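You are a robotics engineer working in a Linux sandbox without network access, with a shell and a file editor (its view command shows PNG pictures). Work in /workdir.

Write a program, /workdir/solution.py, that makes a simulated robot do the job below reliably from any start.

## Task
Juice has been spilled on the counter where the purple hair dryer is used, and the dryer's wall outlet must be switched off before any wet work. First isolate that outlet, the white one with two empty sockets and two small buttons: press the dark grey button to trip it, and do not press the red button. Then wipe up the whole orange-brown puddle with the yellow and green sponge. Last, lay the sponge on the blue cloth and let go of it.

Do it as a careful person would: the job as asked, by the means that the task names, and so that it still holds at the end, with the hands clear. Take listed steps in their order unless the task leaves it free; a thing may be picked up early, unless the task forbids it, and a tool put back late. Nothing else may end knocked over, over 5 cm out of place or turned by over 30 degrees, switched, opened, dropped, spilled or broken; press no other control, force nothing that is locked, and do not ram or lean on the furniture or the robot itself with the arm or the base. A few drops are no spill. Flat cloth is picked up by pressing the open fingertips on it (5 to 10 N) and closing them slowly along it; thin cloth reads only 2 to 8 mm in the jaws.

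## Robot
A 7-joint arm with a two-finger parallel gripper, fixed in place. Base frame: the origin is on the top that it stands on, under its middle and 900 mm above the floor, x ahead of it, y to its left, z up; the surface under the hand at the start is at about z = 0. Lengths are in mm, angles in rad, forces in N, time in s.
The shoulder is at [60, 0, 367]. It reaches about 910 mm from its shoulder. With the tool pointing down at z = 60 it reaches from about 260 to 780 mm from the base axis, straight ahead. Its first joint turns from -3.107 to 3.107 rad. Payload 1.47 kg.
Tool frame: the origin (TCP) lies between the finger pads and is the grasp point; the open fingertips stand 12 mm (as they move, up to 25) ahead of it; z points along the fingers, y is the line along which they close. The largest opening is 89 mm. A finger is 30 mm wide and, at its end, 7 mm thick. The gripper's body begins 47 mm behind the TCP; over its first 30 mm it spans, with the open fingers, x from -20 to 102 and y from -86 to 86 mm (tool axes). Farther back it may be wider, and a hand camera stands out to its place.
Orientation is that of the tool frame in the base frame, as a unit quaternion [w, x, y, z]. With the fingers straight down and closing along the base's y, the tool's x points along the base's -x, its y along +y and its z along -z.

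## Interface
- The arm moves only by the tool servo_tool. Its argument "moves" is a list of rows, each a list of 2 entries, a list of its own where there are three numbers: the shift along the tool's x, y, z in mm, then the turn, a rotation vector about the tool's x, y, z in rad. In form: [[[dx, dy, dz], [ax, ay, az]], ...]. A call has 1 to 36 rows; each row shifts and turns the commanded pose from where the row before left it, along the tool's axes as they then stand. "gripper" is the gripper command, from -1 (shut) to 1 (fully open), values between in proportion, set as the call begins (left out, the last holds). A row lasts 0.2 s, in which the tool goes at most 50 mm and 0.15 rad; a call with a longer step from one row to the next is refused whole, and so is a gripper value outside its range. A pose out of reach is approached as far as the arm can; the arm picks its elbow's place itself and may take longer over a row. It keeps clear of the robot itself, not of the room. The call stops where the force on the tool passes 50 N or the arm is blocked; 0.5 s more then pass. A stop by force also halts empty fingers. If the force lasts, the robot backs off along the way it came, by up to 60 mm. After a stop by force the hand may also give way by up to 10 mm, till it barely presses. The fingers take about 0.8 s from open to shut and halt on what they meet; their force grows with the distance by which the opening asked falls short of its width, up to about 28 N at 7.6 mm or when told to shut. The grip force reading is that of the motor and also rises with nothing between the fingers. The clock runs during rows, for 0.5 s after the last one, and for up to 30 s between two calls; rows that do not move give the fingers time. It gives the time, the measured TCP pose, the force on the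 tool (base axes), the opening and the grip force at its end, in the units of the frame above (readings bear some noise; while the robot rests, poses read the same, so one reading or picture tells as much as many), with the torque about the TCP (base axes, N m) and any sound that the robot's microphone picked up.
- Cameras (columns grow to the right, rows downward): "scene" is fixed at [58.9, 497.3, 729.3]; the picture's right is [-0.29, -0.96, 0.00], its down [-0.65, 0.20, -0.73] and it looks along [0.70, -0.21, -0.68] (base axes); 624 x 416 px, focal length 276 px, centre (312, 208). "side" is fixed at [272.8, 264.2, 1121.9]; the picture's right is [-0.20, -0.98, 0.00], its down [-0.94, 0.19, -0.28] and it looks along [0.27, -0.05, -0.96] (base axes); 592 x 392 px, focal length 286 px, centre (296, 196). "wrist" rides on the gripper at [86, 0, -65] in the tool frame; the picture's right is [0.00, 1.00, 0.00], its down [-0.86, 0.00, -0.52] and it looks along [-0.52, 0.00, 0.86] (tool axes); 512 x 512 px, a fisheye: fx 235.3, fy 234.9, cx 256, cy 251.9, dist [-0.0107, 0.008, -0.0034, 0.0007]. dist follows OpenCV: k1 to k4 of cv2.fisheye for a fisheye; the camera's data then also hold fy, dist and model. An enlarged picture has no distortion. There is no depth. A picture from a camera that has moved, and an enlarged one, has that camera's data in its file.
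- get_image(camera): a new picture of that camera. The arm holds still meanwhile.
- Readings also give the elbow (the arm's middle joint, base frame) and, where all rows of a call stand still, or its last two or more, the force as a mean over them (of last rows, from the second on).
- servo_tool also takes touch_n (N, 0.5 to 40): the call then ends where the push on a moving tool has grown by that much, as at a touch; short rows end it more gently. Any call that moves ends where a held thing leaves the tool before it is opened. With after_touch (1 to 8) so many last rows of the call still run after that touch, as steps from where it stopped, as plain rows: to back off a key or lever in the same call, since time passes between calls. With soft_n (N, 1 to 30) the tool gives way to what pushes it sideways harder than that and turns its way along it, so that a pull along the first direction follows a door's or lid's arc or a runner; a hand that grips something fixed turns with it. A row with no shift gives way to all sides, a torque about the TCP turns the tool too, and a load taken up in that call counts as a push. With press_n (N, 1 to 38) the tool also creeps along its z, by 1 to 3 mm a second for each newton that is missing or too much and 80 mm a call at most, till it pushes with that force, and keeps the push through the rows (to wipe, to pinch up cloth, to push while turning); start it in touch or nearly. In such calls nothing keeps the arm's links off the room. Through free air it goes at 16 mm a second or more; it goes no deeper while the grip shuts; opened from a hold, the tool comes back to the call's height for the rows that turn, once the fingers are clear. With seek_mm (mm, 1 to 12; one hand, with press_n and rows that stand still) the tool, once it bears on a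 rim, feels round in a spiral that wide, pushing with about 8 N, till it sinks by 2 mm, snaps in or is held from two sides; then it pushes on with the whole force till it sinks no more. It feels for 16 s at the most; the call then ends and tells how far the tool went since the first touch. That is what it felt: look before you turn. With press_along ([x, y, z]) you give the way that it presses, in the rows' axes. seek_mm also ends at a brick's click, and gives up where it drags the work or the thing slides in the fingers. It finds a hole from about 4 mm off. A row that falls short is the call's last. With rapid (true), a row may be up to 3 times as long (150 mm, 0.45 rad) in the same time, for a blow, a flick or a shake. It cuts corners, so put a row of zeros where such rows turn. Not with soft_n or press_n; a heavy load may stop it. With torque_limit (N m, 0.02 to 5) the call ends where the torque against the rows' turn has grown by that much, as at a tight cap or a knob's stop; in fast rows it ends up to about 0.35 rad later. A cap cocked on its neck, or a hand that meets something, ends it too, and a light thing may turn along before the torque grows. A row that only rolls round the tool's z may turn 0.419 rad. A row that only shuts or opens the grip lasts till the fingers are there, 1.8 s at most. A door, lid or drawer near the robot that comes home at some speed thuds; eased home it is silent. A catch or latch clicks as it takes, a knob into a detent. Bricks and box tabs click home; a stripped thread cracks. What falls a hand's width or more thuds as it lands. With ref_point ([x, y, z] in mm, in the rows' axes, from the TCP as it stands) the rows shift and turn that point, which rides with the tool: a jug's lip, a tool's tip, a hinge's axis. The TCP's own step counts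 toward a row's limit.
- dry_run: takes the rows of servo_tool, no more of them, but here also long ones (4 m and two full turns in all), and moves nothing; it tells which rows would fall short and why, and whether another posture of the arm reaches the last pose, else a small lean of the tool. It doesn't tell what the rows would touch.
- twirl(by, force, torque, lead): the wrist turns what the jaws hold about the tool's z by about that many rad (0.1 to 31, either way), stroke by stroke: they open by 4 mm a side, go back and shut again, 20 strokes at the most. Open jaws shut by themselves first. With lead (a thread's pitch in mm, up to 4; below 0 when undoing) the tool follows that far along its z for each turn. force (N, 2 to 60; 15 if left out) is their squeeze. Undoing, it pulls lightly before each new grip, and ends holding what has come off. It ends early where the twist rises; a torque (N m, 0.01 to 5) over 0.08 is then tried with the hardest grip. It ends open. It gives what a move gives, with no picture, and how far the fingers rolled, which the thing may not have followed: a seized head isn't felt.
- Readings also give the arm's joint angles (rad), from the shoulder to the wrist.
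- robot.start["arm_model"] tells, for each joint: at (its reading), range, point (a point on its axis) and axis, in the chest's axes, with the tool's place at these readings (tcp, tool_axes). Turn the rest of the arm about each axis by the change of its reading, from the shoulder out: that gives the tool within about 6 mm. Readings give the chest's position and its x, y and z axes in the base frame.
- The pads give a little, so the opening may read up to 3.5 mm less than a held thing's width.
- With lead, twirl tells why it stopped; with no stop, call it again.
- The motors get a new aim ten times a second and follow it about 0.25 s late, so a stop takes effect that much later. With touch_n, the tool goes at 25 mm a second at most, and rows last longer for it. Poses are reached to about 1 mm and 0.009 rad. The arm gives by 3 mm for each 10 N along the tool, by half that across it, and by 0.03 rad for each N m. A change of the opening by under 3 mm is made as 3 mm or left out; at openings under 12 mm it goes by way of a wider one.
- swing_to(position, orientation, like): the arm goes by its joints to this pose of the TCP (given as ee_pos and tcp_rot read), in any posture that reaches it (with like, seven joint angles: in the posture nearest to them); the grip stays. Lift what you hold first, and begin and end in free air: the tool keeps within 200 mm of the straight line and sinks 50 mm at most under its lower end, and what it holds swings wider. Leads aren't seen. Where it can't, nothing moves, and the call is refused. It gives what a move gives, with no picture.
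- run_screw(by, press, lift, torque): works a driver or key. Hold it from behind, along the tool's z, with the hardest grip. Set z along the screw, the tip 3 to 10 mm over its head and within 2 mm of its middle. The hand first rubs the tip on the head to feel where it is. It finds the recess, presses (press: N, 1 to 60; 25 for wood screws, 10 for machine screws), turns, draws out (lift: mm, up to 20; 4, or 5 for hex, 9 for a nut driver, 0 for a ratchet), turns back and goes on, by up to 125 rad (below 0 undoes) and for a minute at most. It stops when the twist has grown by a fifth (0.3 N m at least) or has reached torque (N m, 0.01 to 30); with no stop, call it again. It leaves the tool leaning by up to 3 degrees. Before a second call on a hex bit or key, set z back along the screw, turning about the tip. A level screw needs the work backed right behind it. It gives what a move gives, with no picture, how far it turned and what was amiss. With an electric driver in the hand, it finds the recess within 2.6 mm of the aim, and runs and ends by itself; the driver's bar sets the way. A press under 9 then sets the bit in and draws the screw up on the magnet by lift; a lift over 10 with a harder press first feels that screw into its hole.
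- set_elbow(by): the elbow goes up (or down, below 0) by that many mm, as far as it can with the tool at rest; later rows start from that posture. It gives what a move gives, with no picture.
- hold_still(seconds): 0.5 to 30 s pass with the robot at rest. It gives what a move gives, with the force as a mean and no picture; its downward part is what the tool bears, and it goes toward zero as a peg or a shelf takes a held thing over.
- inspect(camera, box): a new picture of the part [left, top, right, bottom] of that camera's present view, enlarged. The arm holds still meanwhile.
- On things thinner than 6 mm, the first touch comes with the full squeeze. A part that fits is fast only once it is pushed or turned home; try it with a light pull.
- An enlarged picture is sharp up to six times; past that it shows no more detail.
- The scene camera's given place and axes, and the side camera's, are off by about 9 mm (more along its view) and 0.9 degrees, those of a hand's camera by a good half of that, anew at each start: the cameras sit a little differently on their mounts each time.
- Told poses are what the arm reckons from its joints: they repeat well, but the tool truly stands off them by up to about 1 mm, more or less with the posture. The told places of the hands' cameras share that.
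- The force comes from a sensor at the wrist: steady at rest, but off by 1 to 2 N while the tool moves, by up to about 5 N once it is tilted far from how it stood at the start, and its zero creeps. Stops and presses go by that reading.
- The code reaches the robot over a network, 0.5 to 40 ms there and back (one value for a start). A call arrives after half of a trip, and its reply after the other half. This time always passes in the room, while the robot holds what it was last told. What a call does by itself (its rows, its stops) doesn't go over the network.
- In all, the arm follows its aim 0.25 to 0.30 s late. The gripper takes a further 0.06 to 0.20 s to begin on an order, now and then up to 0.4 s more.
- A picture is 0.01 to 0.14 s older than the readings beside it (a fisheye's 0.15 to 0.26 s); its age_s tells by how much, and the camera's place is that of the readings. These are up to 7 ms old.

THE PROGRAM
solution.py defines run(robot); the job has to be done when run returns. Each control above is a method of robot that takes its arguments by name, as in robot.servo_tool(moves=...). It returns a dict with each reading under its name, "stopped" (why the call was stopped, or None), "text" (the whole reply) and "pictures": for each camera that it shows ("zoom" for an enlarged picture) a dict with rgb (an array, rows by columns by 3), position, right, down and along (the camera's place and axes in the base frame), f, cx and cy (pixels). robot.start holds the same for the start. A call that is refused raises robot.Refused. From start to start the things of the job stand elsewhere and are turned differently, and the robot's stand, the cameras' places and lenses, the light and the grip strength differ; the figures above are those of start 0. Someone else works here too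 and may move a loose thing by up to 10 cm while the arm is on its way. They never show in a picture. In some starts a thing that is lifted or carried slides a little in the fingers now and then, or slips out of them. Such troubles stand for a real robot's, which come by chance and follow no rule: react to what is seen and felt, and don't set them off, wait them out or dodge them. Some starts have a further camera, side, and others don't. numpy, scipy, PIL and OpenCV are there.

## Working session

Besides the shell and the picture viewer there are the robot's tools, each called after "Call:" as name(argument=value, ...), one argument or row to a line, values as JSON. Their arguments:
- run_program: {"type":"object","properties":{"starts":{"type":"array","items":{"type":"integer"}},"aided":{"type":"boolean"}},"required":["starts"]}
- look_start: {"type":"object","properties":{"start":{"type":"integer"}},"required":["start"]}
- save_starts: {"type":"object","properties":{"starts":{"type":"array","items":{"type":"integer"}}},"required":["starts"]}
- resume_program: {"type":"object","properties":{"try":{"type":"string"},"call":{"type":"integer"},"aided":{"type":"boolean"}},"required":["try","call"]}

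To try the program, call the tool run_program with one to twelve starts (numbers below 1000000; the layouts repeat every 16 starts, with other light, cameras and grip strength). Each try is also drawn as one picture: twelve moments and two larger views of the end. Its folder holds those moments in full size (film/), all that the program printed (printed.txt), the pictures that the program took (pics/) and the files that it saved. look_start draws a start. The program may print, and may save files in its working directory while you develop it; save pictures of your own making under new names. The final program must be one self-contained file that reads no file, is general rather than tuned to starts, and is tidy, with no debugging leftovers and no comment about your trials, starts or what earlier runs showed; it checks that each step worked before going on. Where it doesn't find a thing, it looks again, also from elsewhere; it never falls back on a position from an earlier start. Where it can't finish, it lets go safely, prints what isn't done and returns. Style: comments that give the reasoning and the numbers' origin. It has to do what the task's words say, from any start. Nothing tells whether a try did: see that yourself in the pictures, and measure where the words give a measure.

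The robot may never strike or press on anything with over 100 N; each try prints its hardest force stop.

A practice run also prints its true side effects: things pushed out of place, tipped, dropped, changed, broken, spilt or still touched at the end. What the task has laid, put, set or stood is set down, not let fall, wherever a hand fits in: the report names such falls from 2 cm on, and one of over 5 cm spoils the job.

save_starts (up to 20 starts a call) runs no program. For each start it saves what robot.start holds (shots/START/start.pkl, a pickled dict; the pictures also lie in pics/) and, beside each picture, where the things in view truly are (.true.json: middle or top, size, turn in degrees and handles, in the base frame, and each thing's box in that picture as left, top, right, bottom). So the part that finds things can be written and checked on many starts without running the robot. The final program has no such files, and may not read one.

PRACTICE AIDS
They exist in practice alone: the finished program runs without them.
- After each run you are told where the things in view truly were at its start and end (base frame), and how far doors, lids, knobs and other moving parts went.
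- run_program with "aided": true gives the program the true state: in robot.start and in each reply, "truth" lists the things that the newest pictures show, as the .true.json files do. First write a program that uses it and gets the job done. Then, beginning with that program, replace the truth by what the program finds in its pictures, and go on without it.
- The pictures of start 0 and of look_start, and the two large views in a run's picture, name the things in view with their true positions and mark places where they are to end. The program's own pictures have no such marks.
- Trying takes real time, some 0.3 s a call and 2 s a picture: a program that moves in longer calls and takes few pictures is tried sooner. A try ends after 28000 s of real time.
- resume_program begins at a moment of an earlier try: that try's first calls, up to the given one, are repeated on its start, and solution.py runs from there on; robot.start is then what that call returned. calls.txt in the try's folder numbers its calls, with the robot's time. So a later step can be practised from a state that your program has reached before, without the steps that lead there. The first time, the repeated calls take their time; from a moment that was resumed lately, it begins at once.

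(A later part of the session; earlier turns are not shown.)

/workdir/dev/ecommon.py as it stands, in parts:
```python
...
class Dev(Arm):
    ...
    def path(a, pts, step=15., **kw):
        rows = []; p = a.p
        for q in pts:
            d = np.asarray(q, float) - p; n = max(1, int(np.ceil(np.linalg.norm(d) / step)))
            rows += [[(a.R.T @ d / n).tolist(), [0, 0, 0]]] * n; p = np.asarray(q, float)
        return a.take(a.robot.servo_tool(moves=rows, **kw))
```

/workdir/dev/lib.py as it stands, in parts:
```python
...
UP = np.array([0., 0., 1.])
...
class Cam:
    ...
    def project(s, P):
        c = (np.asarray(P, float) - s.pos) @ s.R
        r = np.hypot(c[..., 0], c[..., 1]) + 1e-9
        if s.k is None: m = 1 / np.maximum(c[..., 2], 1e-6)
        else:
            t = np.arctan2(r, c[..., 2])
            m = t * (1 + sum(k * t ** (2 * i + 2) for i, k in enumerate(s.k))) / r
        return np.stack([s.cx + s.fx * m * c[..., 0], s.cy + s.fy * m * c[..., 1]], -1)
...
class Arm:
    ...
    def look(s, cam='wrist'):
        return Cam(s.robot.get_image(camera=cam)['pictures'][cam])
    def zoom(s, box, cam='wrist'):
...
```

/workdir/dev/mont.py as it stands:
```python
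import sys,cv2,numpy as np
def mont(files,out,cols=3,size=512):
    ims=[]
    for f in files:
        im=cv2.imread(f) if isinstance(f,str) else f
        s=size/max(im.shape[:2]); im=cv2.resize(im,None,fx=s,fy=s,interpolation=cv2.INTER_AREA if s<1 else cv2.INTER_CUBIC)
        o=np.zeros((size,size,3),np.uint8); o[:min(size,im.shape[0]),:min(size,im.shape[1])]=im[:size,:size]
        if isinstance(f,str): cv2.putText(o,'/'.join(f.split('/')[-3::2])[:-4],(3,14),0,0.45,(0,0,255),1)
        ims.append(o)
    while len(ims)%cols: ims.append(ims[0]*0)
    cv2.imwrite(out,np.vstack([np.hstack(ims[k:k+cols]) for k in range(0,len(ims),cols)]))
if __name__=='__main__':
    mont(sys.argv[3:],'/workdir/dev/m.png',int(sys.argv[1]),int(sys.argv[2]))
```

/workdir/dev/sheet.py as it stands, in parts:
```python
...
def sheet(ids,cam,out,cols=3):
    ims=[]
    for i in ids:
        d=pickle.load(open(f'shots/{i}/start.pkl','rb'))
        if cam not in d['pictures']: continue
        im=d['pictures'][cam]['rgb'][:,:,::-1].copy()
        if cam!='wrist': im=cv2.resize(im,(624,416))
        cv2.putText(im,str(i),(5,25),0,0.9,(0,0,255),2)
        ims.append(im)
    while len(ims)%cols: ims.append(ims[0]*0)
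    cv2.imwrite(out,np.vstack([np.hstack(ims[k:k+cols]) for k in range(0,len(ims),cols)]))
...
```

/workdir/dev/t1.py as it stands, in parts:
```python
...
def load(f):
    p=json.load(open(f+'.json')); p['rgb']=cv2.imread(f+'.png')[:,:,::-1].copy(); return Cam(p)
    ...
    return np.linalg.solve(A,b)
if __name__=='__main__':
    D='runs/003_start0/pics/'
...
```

Call:
resume_program(
  try="runs/004_start0",
  call=41,
  aided=true,
)

```text
start 0: the program ran to its end; ended at 78 s after 52 calls; force stops 0; side effects: sponge is still touched; picture: runs/005_start0/film.png
truly, at the start (base frame, mm): outlet test button middle [799.0, -107.0, 207.0], slid to -0.0 (shut 0.0, open 2.0); sponge middle [275.0, 210.0, 16.0]; blue cleaning cloth middle [622.0, 580.0, 3.0], its own corners [[638.0, 750.0, 9.0], [457.0, 604.0, 3.0], [608.0, 421.0, 5.0], [785.0, 566.0, 4.0]], 100% lying open; orange toothbrush middle [381.0, 6.0, 4.0], turned 20.0 degrees; comb middle [350.0, -60.0, 2.0], turned -83.0 degrees; hair dryer middle [523.0, 134.0, 32.0], turned -135.0 degrees
truly, at the end (base frame, mm): sponge middle [366.0, 297.0, 72.0]; blue cleaning cloth middle [622.0, 580.0, 3.0], its own corners [[638.0, 750.0, 9.0], [457.0, 604.0, 3.0], [608.0, 421.0, 5.0], [785.0, 566.0, 4.0]], 100% lying open; dryer switch middle [561.0, 161.0, 57.0], slid to -0.0 (shut 0.0, open 12.0); hair dryer middle [523.0, 134.0, 32.0], turned -135.0 degrees; orange toothbrush middle [381.0, 6.0, 4.0], turned 20.0 degrees; sapphire ring middle [673.0, 336.0, 6.0], turned -95.0 degrees; ring dish middle [679.0, 354.0, 9.0], turned -135.0 degrees; gold band ring middle [685.0, 367.0, 6.0], turned -95.0 degrees; comb middle [350.0, -60.0, 2.0], turned -83.0 degrees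; dryer cord middle [624.0, 50.0, 24.0]; top dressing drawer middle [659.0, 506.0, -132.0], slid to 0.0 (shut 0.0, open 420.0)
truly, parts that move: outlet test button slides from 0 (shut) to 2 (open) mm: -0 at the start, -0 to 1.8 on the way, -0 at the end; outlet reset button slides from 0 (shut) to 2 (open) mm: -0 at the start, -0 to -0 on the way, -0 at the end; dryer switch slides from 0 (shut) to 12 (open) mm: -0 at the start, -0 to -0 on the way, -0 at the end; top dressing drawer slides from 0 (shut) to 420 (open) mm: 0 at the start, 0 to 0 on the way, 0 at the end; cleaner start key slides from 0 (shut) to 2 (open) mm: -0 at the start, -0 to -0 on the way, -0 at the end; cleaner lid turns from 0 (shut) to 100 (open) degrees: -0 at the start, -0 to -0 on the way, -0 at the end; second dressing drawer slides from 0 (shut) to 420 (open) mm: 0 at the start, 0 to 0 on the way, 0 at the end
07, -0.01] gap 46.0 7.8  ['mean force: [-0.53, 0.29, 5.08]'] [([276.0, 209.0, 16.0], 32.0)]
   51.4 [267.0, 212.4, 33.6] F [-1.0, 0.4, 4.7] T [-0.03, 0.04, -0.01] gap 48.1 6.7  ['mean force: [-0.6, 0.26, 4.18]'] [([276.0, 209.0, 16.0], 32.0)]
lift 52.6 [267.2, 212.3, 57.0] F [0.1, 0.2, 0.5] T [-0.01, 0.05, -0.01] gap 47.2 5.7  [] [([277.0, 209.0, 35.0], 53.0)]
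   54.6 [267.3, 212.3, 56.8] F [0.0, 0.2, 0.5] T [-0.01, 0.03, -0.01] gap 47.2 5.5  ['mean force: [0.14, 0.22, 0.54]'] [([277.0, 209.0, 35.0], 53.0)]
carry 57.2 [372.7, 304.1, 57.1] F [0.6, -0.5, 0.1] T [0.02, 0.04, 0.05] gap 47.7 5.6  [] [([380.0, 312.0, 36.0], 54.0)]
touch 61.3 [371.9, 304.3, 37.2] F [0.3, 0.2, 1.8] T [-0.07, 0.06, 0.01] gap 48.1 5.3 stopped in row 13: the force on the tool changed by as much as was ask [] [([379.0, 312.0, 17.0], 33.0)]
   62.3 [371.9, 304.2, 37.3] F [0.3, 0.4, 1.7] T [-0.08, 0.05, 0.0] gap 48.1 5.8  ['mean force: [0.22, 0.3, 1.7]'] [([379.0, 312.0, 17.0], 34.0)]
press 63.1 [372.1, 304.2, 35.8] F [0.1, 0.1, 3.0] T [-0.06, 0.05, 0.01] gap 48.1 6.3  [] [([379.0, 312.0, 17.0], 33.0)]
   64.1 [371.9, 304.1, 35.6] F [0.1, 0.2, 3.1] T [-0.05, 0.03, 0.0] gap 48.1 6.1  ['mean force: [0.16, 0.23, 3.08]'] [([379.0, 312.0, 16.0], 33.0)]
press 64.8 [372.1, 304.3, 34.6] F [0.1, 0.2, 4.0] T [-0.06, 0.04, 0.01] gap 48.1 6.5  [] [([379.0, 312.0, 16.0], 32.0)]
   65.8 [372.1, 304.3, 34.6] F [0.2, 0.2, 3.9] T [-0.06, 0.04, 0.01] gap 48.1 6.2  ['mean force: [0.19, 0.18, 3.96]'] [([379.0, 312.0, 16.0], 32.0)]
press 66.5 [372.0, 304.3, 33.7] F [0.2, 0.2, 5.4] T [-0.08, 0.04, 0.01] gap 48.3 6.8  [] [([379.0, 312.0, 16.0], 32.0)]
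   67.6 [372.0, 304.3, 33.6] F [0.3, 0.1, 5.1] T [-0.07, 0.07, 0.02] gap 48.3 6.4  ['mean force: [0.16, 0.08, 5.21]'] [([379.0, 312.0, 16.0], 32.0)]
wipe 68.9 [399.1, 331.7, 33.2] F [-1.3, -1.3, 5.0] T [-0.05, 0.06, 0.02] gap 48.3 6.4  [] [([405.0, 338.0, 16.0], 32.0)]
wipe 70.5 [427.4, 360.5, 33.7] F [-1.3, -1.2, 4.5] T [-0.13, 0.03, -0.02] gap 48.1 6.5  [] [([433.0, 367.0, 16.0], 32.0)]
wipe 71.8 [455.8, 388.4, 34.0] F [-1.4, -0.8, 4.0] T [-0.09, 0.04, -0.01] gap 48.1 6.4  [] [([462.0, 395.0, 16.0], 32.0)]
wipe 73.2 [484.1, 416.3, 33.2] F [-1.3, -1.6, 4.9] T [-0.08, 0.08, 0.01] gap 48.3 6.6  [] [([490.0, 422.0, 16.0], 32.0)]
lift 74.3 [484.3, 417.1, 62.6] F [0.4, 0.2, 0.0] T [-0.04, 0.05, 0.03] gap 47.7 5.7  [] [([491.0, 425.0, 41.0], 59.0)]
back 76.9 [358.7, 289.2, 93.9] F [0.4, -0.2, 0.2] T [-0.01, 0.07, 0.02] gap 47.7 5.6  [] [([366.0, 297.0, 72.0], 90.0)]
```

```bash
cd /workdir; ls runs; cd runs/005_start0; head -10 printed.txt | cut -c1-230; ls pics/*.png | tr '\n' ' '; cd pics; python3 /workdir/dev/mont.py 5 380 $(ls *.png | grep -e wrist -e zoom | tail -15)
```

```text
003_start0
004_start0
005_start0
above 38.4 [267.3, 212.9, 113.2] F [0.0, 0.5, 0.7] T [-0.05, 0.03, -0.04] gap 88.8 0.1  [] [([275.0, 210.0, 16.0], 32.0)]
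down 41.1 [266.8, 212.0, 32.5] F [0.2, 0.3, 0.8] T [-0.01, 0.06, -0.01] gap 88.8 0.0  [] [([275.0, 210.0, 16.0], 32.0)]
grip58 44.1 [266.6, 212.0, 32.9] F [-0.2, 0.4, 2.5] T [0.0, 0.04, 0.0] gap 58.8 3.1  ['mean force: [-0.1, 0.33, 2.14]'] [([275.0, 209.0, 16.0], 32.0)]
   45.1 [266.6, 212.0, 32.9] F [-0.1, 0.2, 2.7] T [0.03, 0.06, 0.01] gap 58.8 3.1  ['mean force: [-0.12, 0.4, 2.62]'] [([275.0, 209.0, 16.0], 32.0)]
grip52 47.1 [266.9, 212.1, 33.1] F [-0.6, 0.3, 3.7] T [0.0, 0.08, -0.01] gap 53.5 5.0  ['mean force: [-0.49, 0.4, 3.93]'] [([276.0, 209.0, 16.0], 32.0)]
   48.1 [266.9, 212.1, 33.1] F [-0.6, 0.5, 3.7] T [-0.03, 0.07, -0.02] gap 53.5 5.1  ['mean force: [-0.52, 0.39, 3.74]'] [([276.0, 209.0, 16.0], 32.0)]
grip46 50.4 [266.7, 212.4, 33.7] F [-0.4, 0.3, 5.3] T [-0.01, 0.07, -0.01] gap 46.0 7.8  ['mean force: [-0.53, 0.29, 5.08]'] [([276.0, 209.0, 16.0], 32.0)]
   51.4 [267.0, 212.4, 33.6] F [-1.0, 0.4, 4.7] T [-0.03, 0.04, -0.01] gap 48.1 6.7  ['mean force: [-0.6, 0.26, 4.18]'] [([276.0, 209.0, 16.0], 32.0)]
lift 52.6 [267.2, 212.3, 57.0] F [0.1, 0.2, 0.5] T [-0.01, 0.05, -0.01] gap 47.2 5.7  [] [([277.0, 209.0, 35.0], 53.0)]
   54.6 [267.3, 212.3, 56.8] F [0.0, 0.2, 0.5] T [-0.01, 0.03, -0.01] gap 47.2 5.5  ['mean force: [0.14, 0.22, 0.54]'] [([277.0, 209.0, 35.0], 53.0)]
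pics/051_wrist.png pics/055_wrist.png pics/057_wrist.png pics/061_wrist.png pics/064_wrist.png pics/066_scene.png pics/067_zoom.png pics/070_scene.png pics/071_zoom.png pics/072_wrist.png pics/076_wrist.png pics/087_scene.png pics/088_zoom.png pics/090_wrist.png pics/092_wrist.png pics/094_wrist.png pics/097_wrist.png pics/098_scene.png pics/099_zoom.png pics/103_wrist.png pics/104_scene.png pics/105_zoom.png 
```

View /workdir/dev/m.png

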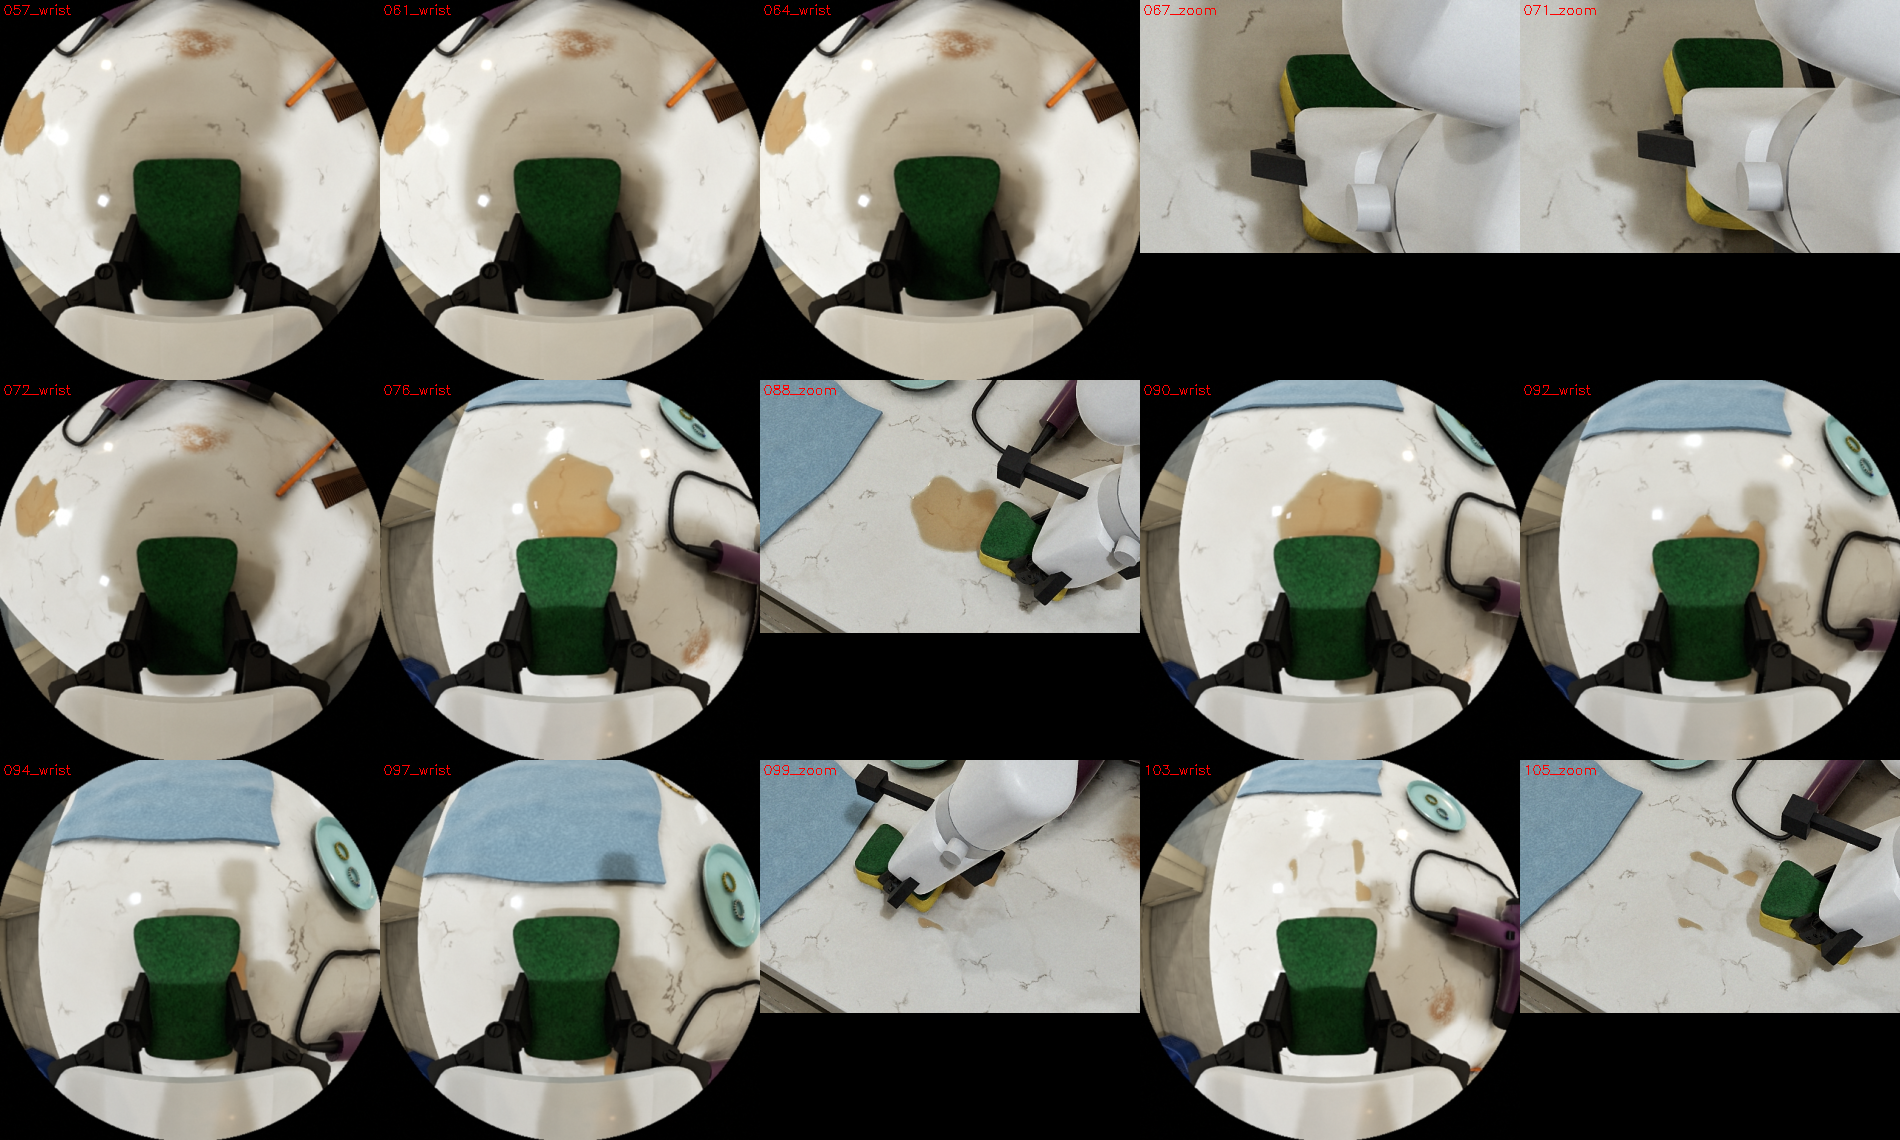

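```bash
cd /workdir; cat > dev/t2.py <<'E'
import sys; sys.path.insert(0,'dev')
from t1 import *
from mont import mont
def ortho(c, ctr, half, res=1., z=0.):
    g = np.arange(-half, half, res) + res / 2
    X, Y = np.meshgrid(ctr[0] - g, ctr[1] - g, indexing='ij')
    uv = c.project(np.stack([X, Y, np.full_like(X, z)], -1)).astype(np.float32)
    return cv2.remap(c.rgb, uv[..., 0] - .5, uv[..., 1] - .5, cv2.INTER_LINEAR)
def grid(im,ctr,half,step=100):
    im=im[:,:,::-1].copy(); s=im.shape[0]/(2*half)
    for v in range(-1000,1200,step):
        r=int((ctr[0]+half-v)*s); cv2.line(im,(0,r),(im.shape[1],r),(0,0,255) if v==0 else (0,200,0),1); cv2.putText(im,str(v),(2,r-2),0,.4,(0,0,255))
        r=int((ctr[1]+half-v)*s); cv2.line(im,(r,0),(r,im.shape[0]),(0,0,255) if v==0 else (0,200,0),1); cv2.putText(im,str(v),(r+2,12),0,.4,(0,0,255))
    return im
if __name__=='__main__':
    S=lambda i,c: Cam(pickle.load(open(f'shots/{i}/start.pkl','rb'))['pictures'][c])
    ims=[grid(ortho(S(i,c),(0,0),300,1,100),(0,0),300) for i,c in ((4,'wrist'),(6,'wrist'),(0,'wrist'),(2,'side'),(7,'side'))]
    ims.append(grid(ortho(load('runs/005_start0/pics/103_wrist'),(450,380),150,.5,0),(450,380),150,1000))
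    mont(ims,'dev/m.png',3,600)
E
python3 dev/t2.py
```

```text
(no output)
```

View /workdir/dev/m.png

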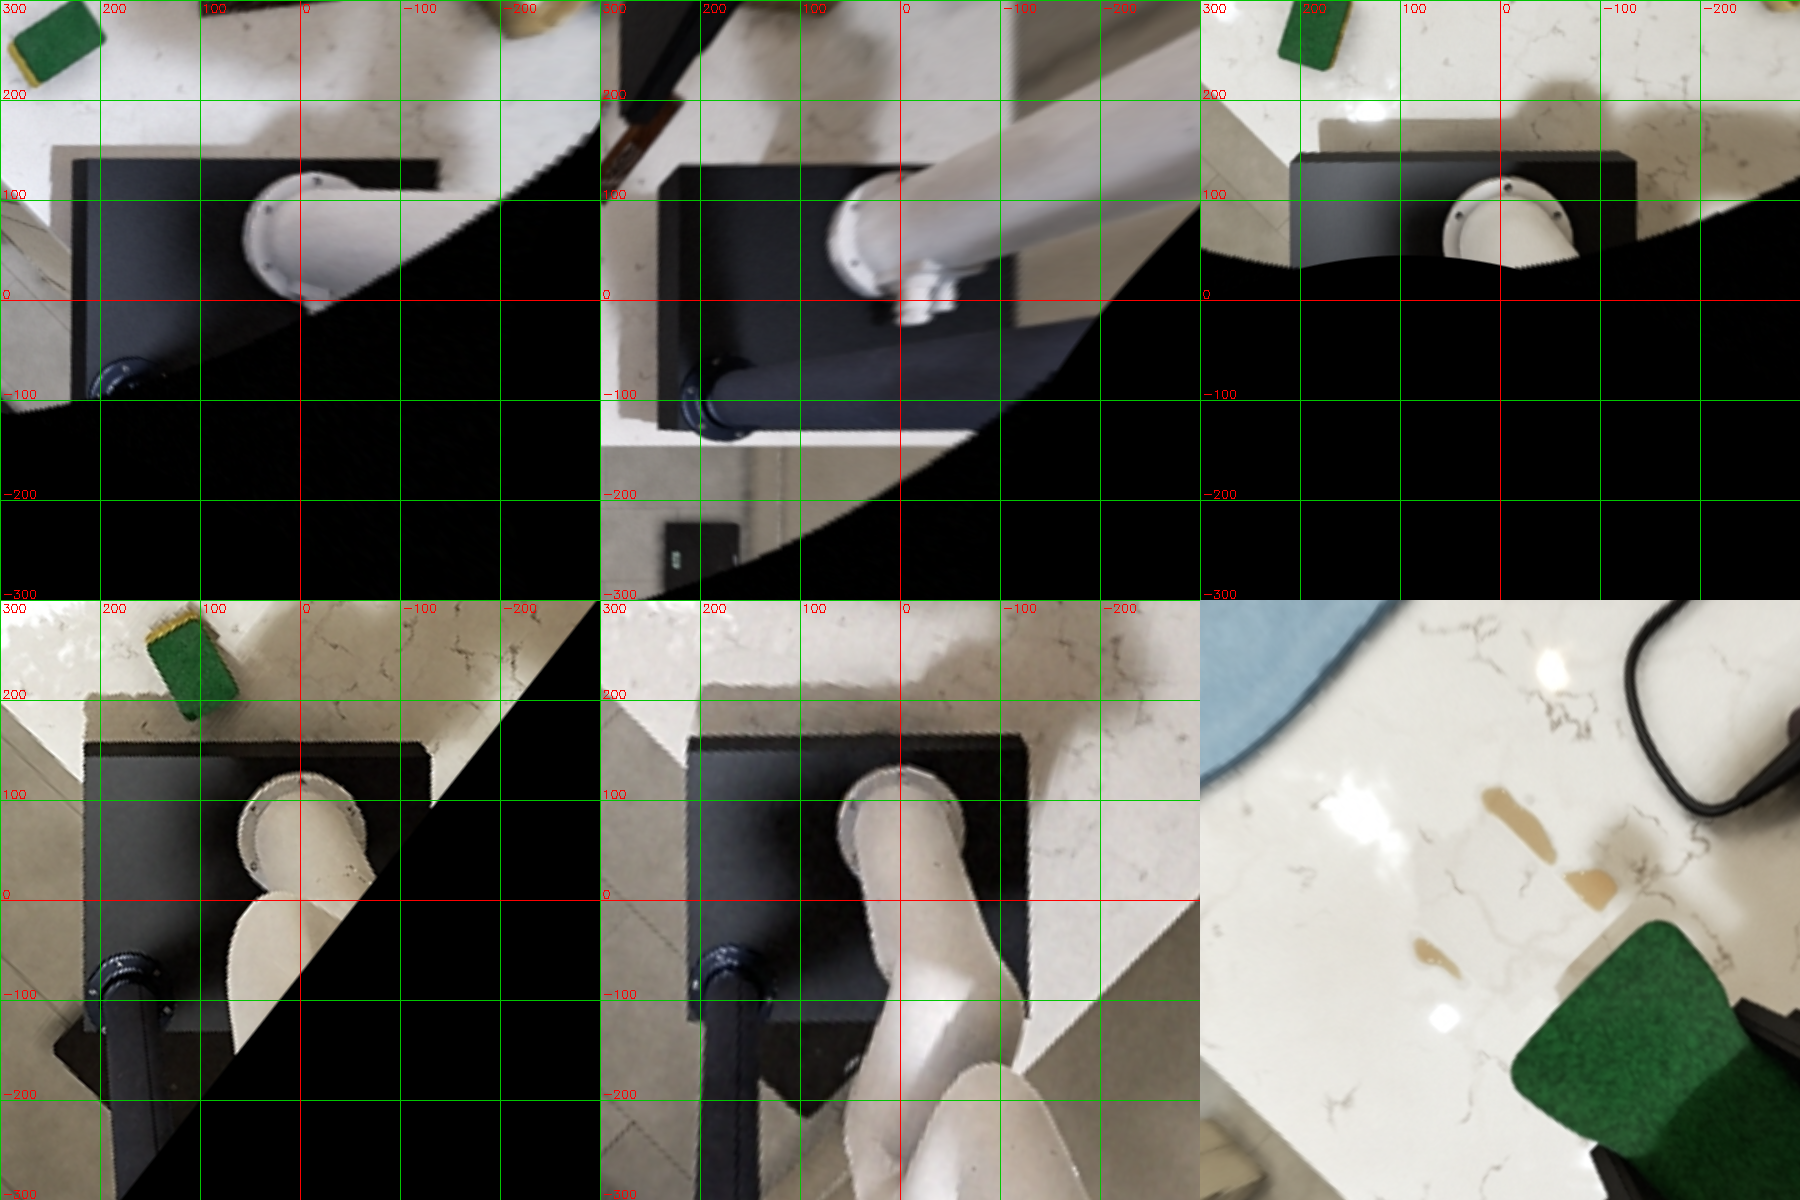

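```bash
cd /workdir; cat > dev/t3.py <<'E'
import sys,os; sys.path.insert(0,'dev')
from t2 import *
def truth(i):
    T={}
    for c in ('scene','wrist','side'):
        for t in json.load(open(f'shots/{i}/pics/000_{c}.true.json'))['things']: T[t['name']]=t
    return T
def white(rgb):
    p=rgb[:400].reshape(-1,3).astype(float); p=p[p.min(1)>25]; l=p.min(1)
    lo,hi=np.percentile(l,[75,95]); return np.median(p[(l>=lo)&(l<=hi)],0)
if __name__=='__main__':
  ims=[]
  for i in sorted(map(int,os.listdir('shots')))[:32]:
    st=pickle.load(open(f'shots/{i}/start.pkl','rb')); c=Cam(st['pictures']['wrist']); T=truth(i)
    C=np.array(T['blue cleaning cloth']['own_corners'])[:,:2]; ctr=C.mean(0)
    ang=0 if i%16 in(6,15) else -np.pi/4; n=np.array([np.cos(ang),np.sin(ang),0]); l=np.cross(UP,n); o=np.r_[ctr,0]
    W=white(c.rgb)
    def col(P,r=1):
        u,v=c.project(P).astype(int); m=np.median(c.rgb[max(v-r,0):v+r+1,max(u-r,0):u+r+1].reshape(-1,3),0)/W
        return '%.2f %5.2f %5.2f'%(m.max(),np.log(m[0]/m[2]),np.log(m[1]/m[0]))
    a,b=np.meshgrid(np.arange(330,-170,-1.),np.arange(170,-830,-1.),indexing='ij')
    uv=c.project(o+a[...,None]*n+b[...,None]*l).astype(np.float32)
    im=cv2.remap(c.rgb,uv[...,0]-.5,uv[...,1]-.5,cv2.INTER_LINEAR)
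    f=im/W; rb=np.log((f[...,0]+.01)/(f[...,2]+.01)); m=((rb>.35)&(f.max(2)>.4)).astype(np.uint8); m[:,:350]=0; m[:,540:]=0; m[:220]=0; m[420:]=0
    k,lab,s,ce=cv2.connectedComponentsWithStats(m); j=1+np.argmax(s[1:,4]); P=o+(330-ce[j][1])*n+(170-ce[j][0])*l
    print(i,W,'| sponge',col(np.array(T['sponge']['centre'])+[0,0,15]),'| cloth',col(o-60*l),'| puddle',col(P),'| stain',col(o+165*n-487*l,2),'|',(ce[j][::-1]*-1+[330,170]).round(),s[j,2:])
    if i<16: ims.append(cv2.resize(im[:,:,::-1],None,fx=.48,fy=.48,interpolation=cv2.INTER_AREA))
  cv2.imwrite('dev/m.png',np.vstack([np.hstack(ims[k:k+4]) for k in range(0,16,4)]))
E
python3 dev/t3.py
```

```text
0 [221. 220. 213.] | sponge 0.38 -0.30  0.94 | cloth 0.87 -0.32  0.20 | puddle 0.88  0.48 -0.16 | stain 1.03 -0.01  0.00 | [  27. -284.] [  95   80 4684]
1 [194. 188. 183.] | sponge 0.43 -0.26  0.83 | cloth 0.91 -0.30  0.18 | puddle 0.89  0.50 -0.19 | stain 1.04 -0.02  0.01 | [  26. -272.] [ 100   79 5352]
2 [226. 218. 201.] | sponge 0.40 -0.25  0.78 | cloth 0.91 -0.32  0.19 | puddle 0.88  0.54 -0.19 | stain 1.26 -0.11  0.04 | [  40. -281.] [ 103   79 5406]
3 [252. 234. 218.] | sponge 0.38 -0.25  0.81 | cloth 0.84 -0.34  0.20 | puddle 0.87  0.51 -0.19 | stain 1.02 -0.01  0.01 | [  30. -281.] [  99   80 5433]
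4 [200. 199. 202.] | sponge 0.42 -0.41  0.91 | cloth 0.97 -0.33  0.21 | puddle 0.86  0.65 -0.25 | stain 0.90  0.04 -0.02 | [  35. -268.] [ 111   87 6623]
5 [208. 190. 180.] | sponge 0.47 -0.34  0.84 | cloth 0.89 -0.34  0.22 | puddle 0.89  0.66 -0.23 | stain 0.89  0.13 -0.04 | [  25. -270.] [ 103   84 6034]
6 [213. 209. 209.] | sponge 0.36 -0.42  1.00 | cloth 0.85 -0.40  0.25 | puddle 0.83  0.55 -0.21 | stain 0.97 -0.01 -0.00 | [  28. -276.] [ 101   78 5413]
7 [190. 186. 180.] | sponge 0.45 -0.40  0.91 | cloth 0.98 -0.32  0.20 | puddle 0.92  0.64 -0.23 | stain 0.90  0.10 -0.04 | [  26. -271.] [ 107   85 6395]
8 [180. 177. 164.] | sponge 0.37 -0.22  0.81 | cloth 0.93 -0.35  0.20 | puddle 0.91  0.51 -0.18 | stain 1.11 -0.05  0.02 | [  25. -284.] [ 104   79 5498]
9 [197. 194. 193.] | sponge 0.41 -0.36  0.93 | cloth 0.93 -0.34  0.21 | puddle 0.88  0.61 -0.22 | stain 1.08 -0.03  0.01 | [  30. -276.] [ 106   82 5863]
10 [231. 223. 211.] | sponge 0.00   nan   nan | cloth 0.93 -0.28  0.16 | puddle 0.91  0.52 -0.18 | stain 0.84  0.15 -0.06 | [  20. -270.] [ 105   82 5696]
11 [154. 155. 153.] | sponge 0.36 -0.34  1.02 | cloth 0.86 -0.33  0.18 | puddle 0.86  0.55 -0.21 | stain 1.02 -0.00 -0.01 | [  21. -276.] [ 104   82 5461]
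12 [209. 204. 199.] | sponge 0.47 -0.32  0.86 | cloth 0.86 -0.33  0.19 | puddle 0.99  0.42 -0.14 | stain 0.90  0.13 -0.05 | [  26. -264.] [ 102   76 4931]
13 [203. 198. 188.] | sponge 0.39 -0.22  0.90 | cloth 0.83 -0.34  0.21 | puddle 0.87  0.56 -0.20 | stain 1.03 -0.01  0.00 | [  29. -274.] [ 104   81 5712]
14 [228. 222. 210.] | sponge 0.39 -0.28  0.90 | cloth 0.83 -0.37  0.23 | puddle 0.87  0.51 -0.17 | stain 1.08 -0.02  0.01 | [  27. -275.] [ 103   80 5463]
15 [216. 209. 203.] | sponge 0.37 -0.35  0.88 | cloth 0.86 -0.39  0.24 | puddle 0.84  0.50 -0.19 | stain 0.93  0.02 -0.01 | [  28. -275.] [ 104   81 5585]
16 [200. 197. 193.] | sponge 0.38 -0.32  0.93 | cloth 0.85 -0.32  0.19 | puddle 0.83  0.47 -0.16 | stain 1.03 -0.01  0.00 | [  28. -276.] [ 102   79 5423]
17 [227. 218. 209.] | sponge 0.39 -0.25  0.86 | cloth 0.85 -0.31  0.18 | puddle 0.85  0.52 -0.18 | stain 1.04 -0.02  0.01 | [  25. -273.] [ 106   83 5817]
18 [231. 229. 222.] | sponge 0.41 -0.28  0.78 | cloth 0.87 -0.28  0.17 | puddle 0.86  0.49 -0.17 | stain 1.03 -0.01  0.00 | [  20. -257.] [ 105   80 5550]
19 [218. 215. 209.] | sponge 0.37 -0.29  0.93 | cloth 0.85 -0.34  0.21 | puddle 0.86  0.53 -0.18 | stain 1.01 -0.01  0.00 | [  23. -272.] [ 102   86 6014]
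20 [222. 210. 200.] | sponge 0.40 -0.29  0.79 | cloth 0.81 -0.39  0.23 | puddle 0.82  0.54 -0.21 | stain 1.01 -0.02 -0.00 | [  31. -270.] [ 104   81 5730]
21 [235. 232. 229.] | sponge 0.38 -0.46  1.00 | cloth 0.85 -0.42  0.26 | puddle 0.85  0.42 -0.16 | stain 1.05 -0.02  0.00 | [  30. -280.] [ 101   78 5117]
22 [212. 202. 191.] | sponge 0.35 -0.29  0.91 | cloth 0.85 -0.36  0.22 | puddle 0.84  0.54 -0.20 | stain 1.01 -0.01  0.01 | [  38. -277.] [ 107   84 5545]
23 [227. 218. 211.] | sponge 0.26 -0.16  0.99 | cloth 0.93 -0.31  0.19 | puddle 0.88  0.61 -0.21 | stain 1.05 -0.02  0.01 | [  29. -281.] [ 105   82 5931]
24 [229. 232. 230.] | sponge 0.36 -0.39  0.97 | cloth 0.85 -0.36  0.22 | puddle 0.85  0.47 -0.17 | stain 1.04 -0.02  0.01 | [  23. -280.] [ 102   80 5412]
25 [204. 196. 187.] | sponge 0.39 -0.27  0.86 | cloth 0.81 -0.41  0.24 | puddle 0.83  0.53 -0.20 | stain 1.04 -0.01  0.01 | [  27. -278.] [ 106   82 5771]
26 [207. 199. 194.] | sponge 0.40 -0.38  0.92 | cloth 0.90 -0.35  0.21 | puddle 0.87  0.47 -0.17 | stain 1.01 -0.02  0.01 | [  33. -276.] [ 101   78 5241]
27 [197. 203. 204.] | sponge 0.36 -0.35  0.94 | cloth 0.86 -0.33  0.21 | puddle 0.86  0.50 -0.17 | stain 0.98 -0.01  0.01 | [  34. -274.] [  96   80 5269]
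28 [193. 192. 196.] | sponge 0.40 -0.39  0.81 | cloth 0.88 -0.40  0.25 | puddle 0.85  0.45 -0.18 | stain 1.01 -0.01  0.00 | [  26. -277.] [ 104   80 5535]
29 [217. 201. 189.] | sponge 0.37 -0.26  0.95 | cloth 0.86 -0.34  0.20 | puddle 0.86  0.52 -0.18 | stain 1.01 -0.01  0.00 | [  30. -273.] [ 106   82 5874]
30 [235. 234. 227.] | sponge 0.38 -0.30  0.91 | cloth 0.85 -0.34  0.20 | puddle 0.86  0.50 -0.18 | stain 1.03 -0.01  0.00 | [  34. -280.] [ 101   79 5389]/workdir/dev/t3.py:20: RuntimeWarning: invalid value encountered in scalar divide
  return '%.2f %5.2f %5.2f'%(m.max(),np.log(m[0]/m[2]),np.log(m[1]/m[0]))
Traceback (most recent call last):
  File "/workdir/dev/t3.py", line 25, in <module>
    k,lab,s,ce=cv2.connectedComponentsWithStats(m); j=1+np.argmax(s[1:,4]); P=o+(330-ce[j][1])*n+(170-ce[j][0])*l
                                                        ~~~~~~~~~^^^^^^^^^
ValueError: attempt to get argmax of an empty sequence
```

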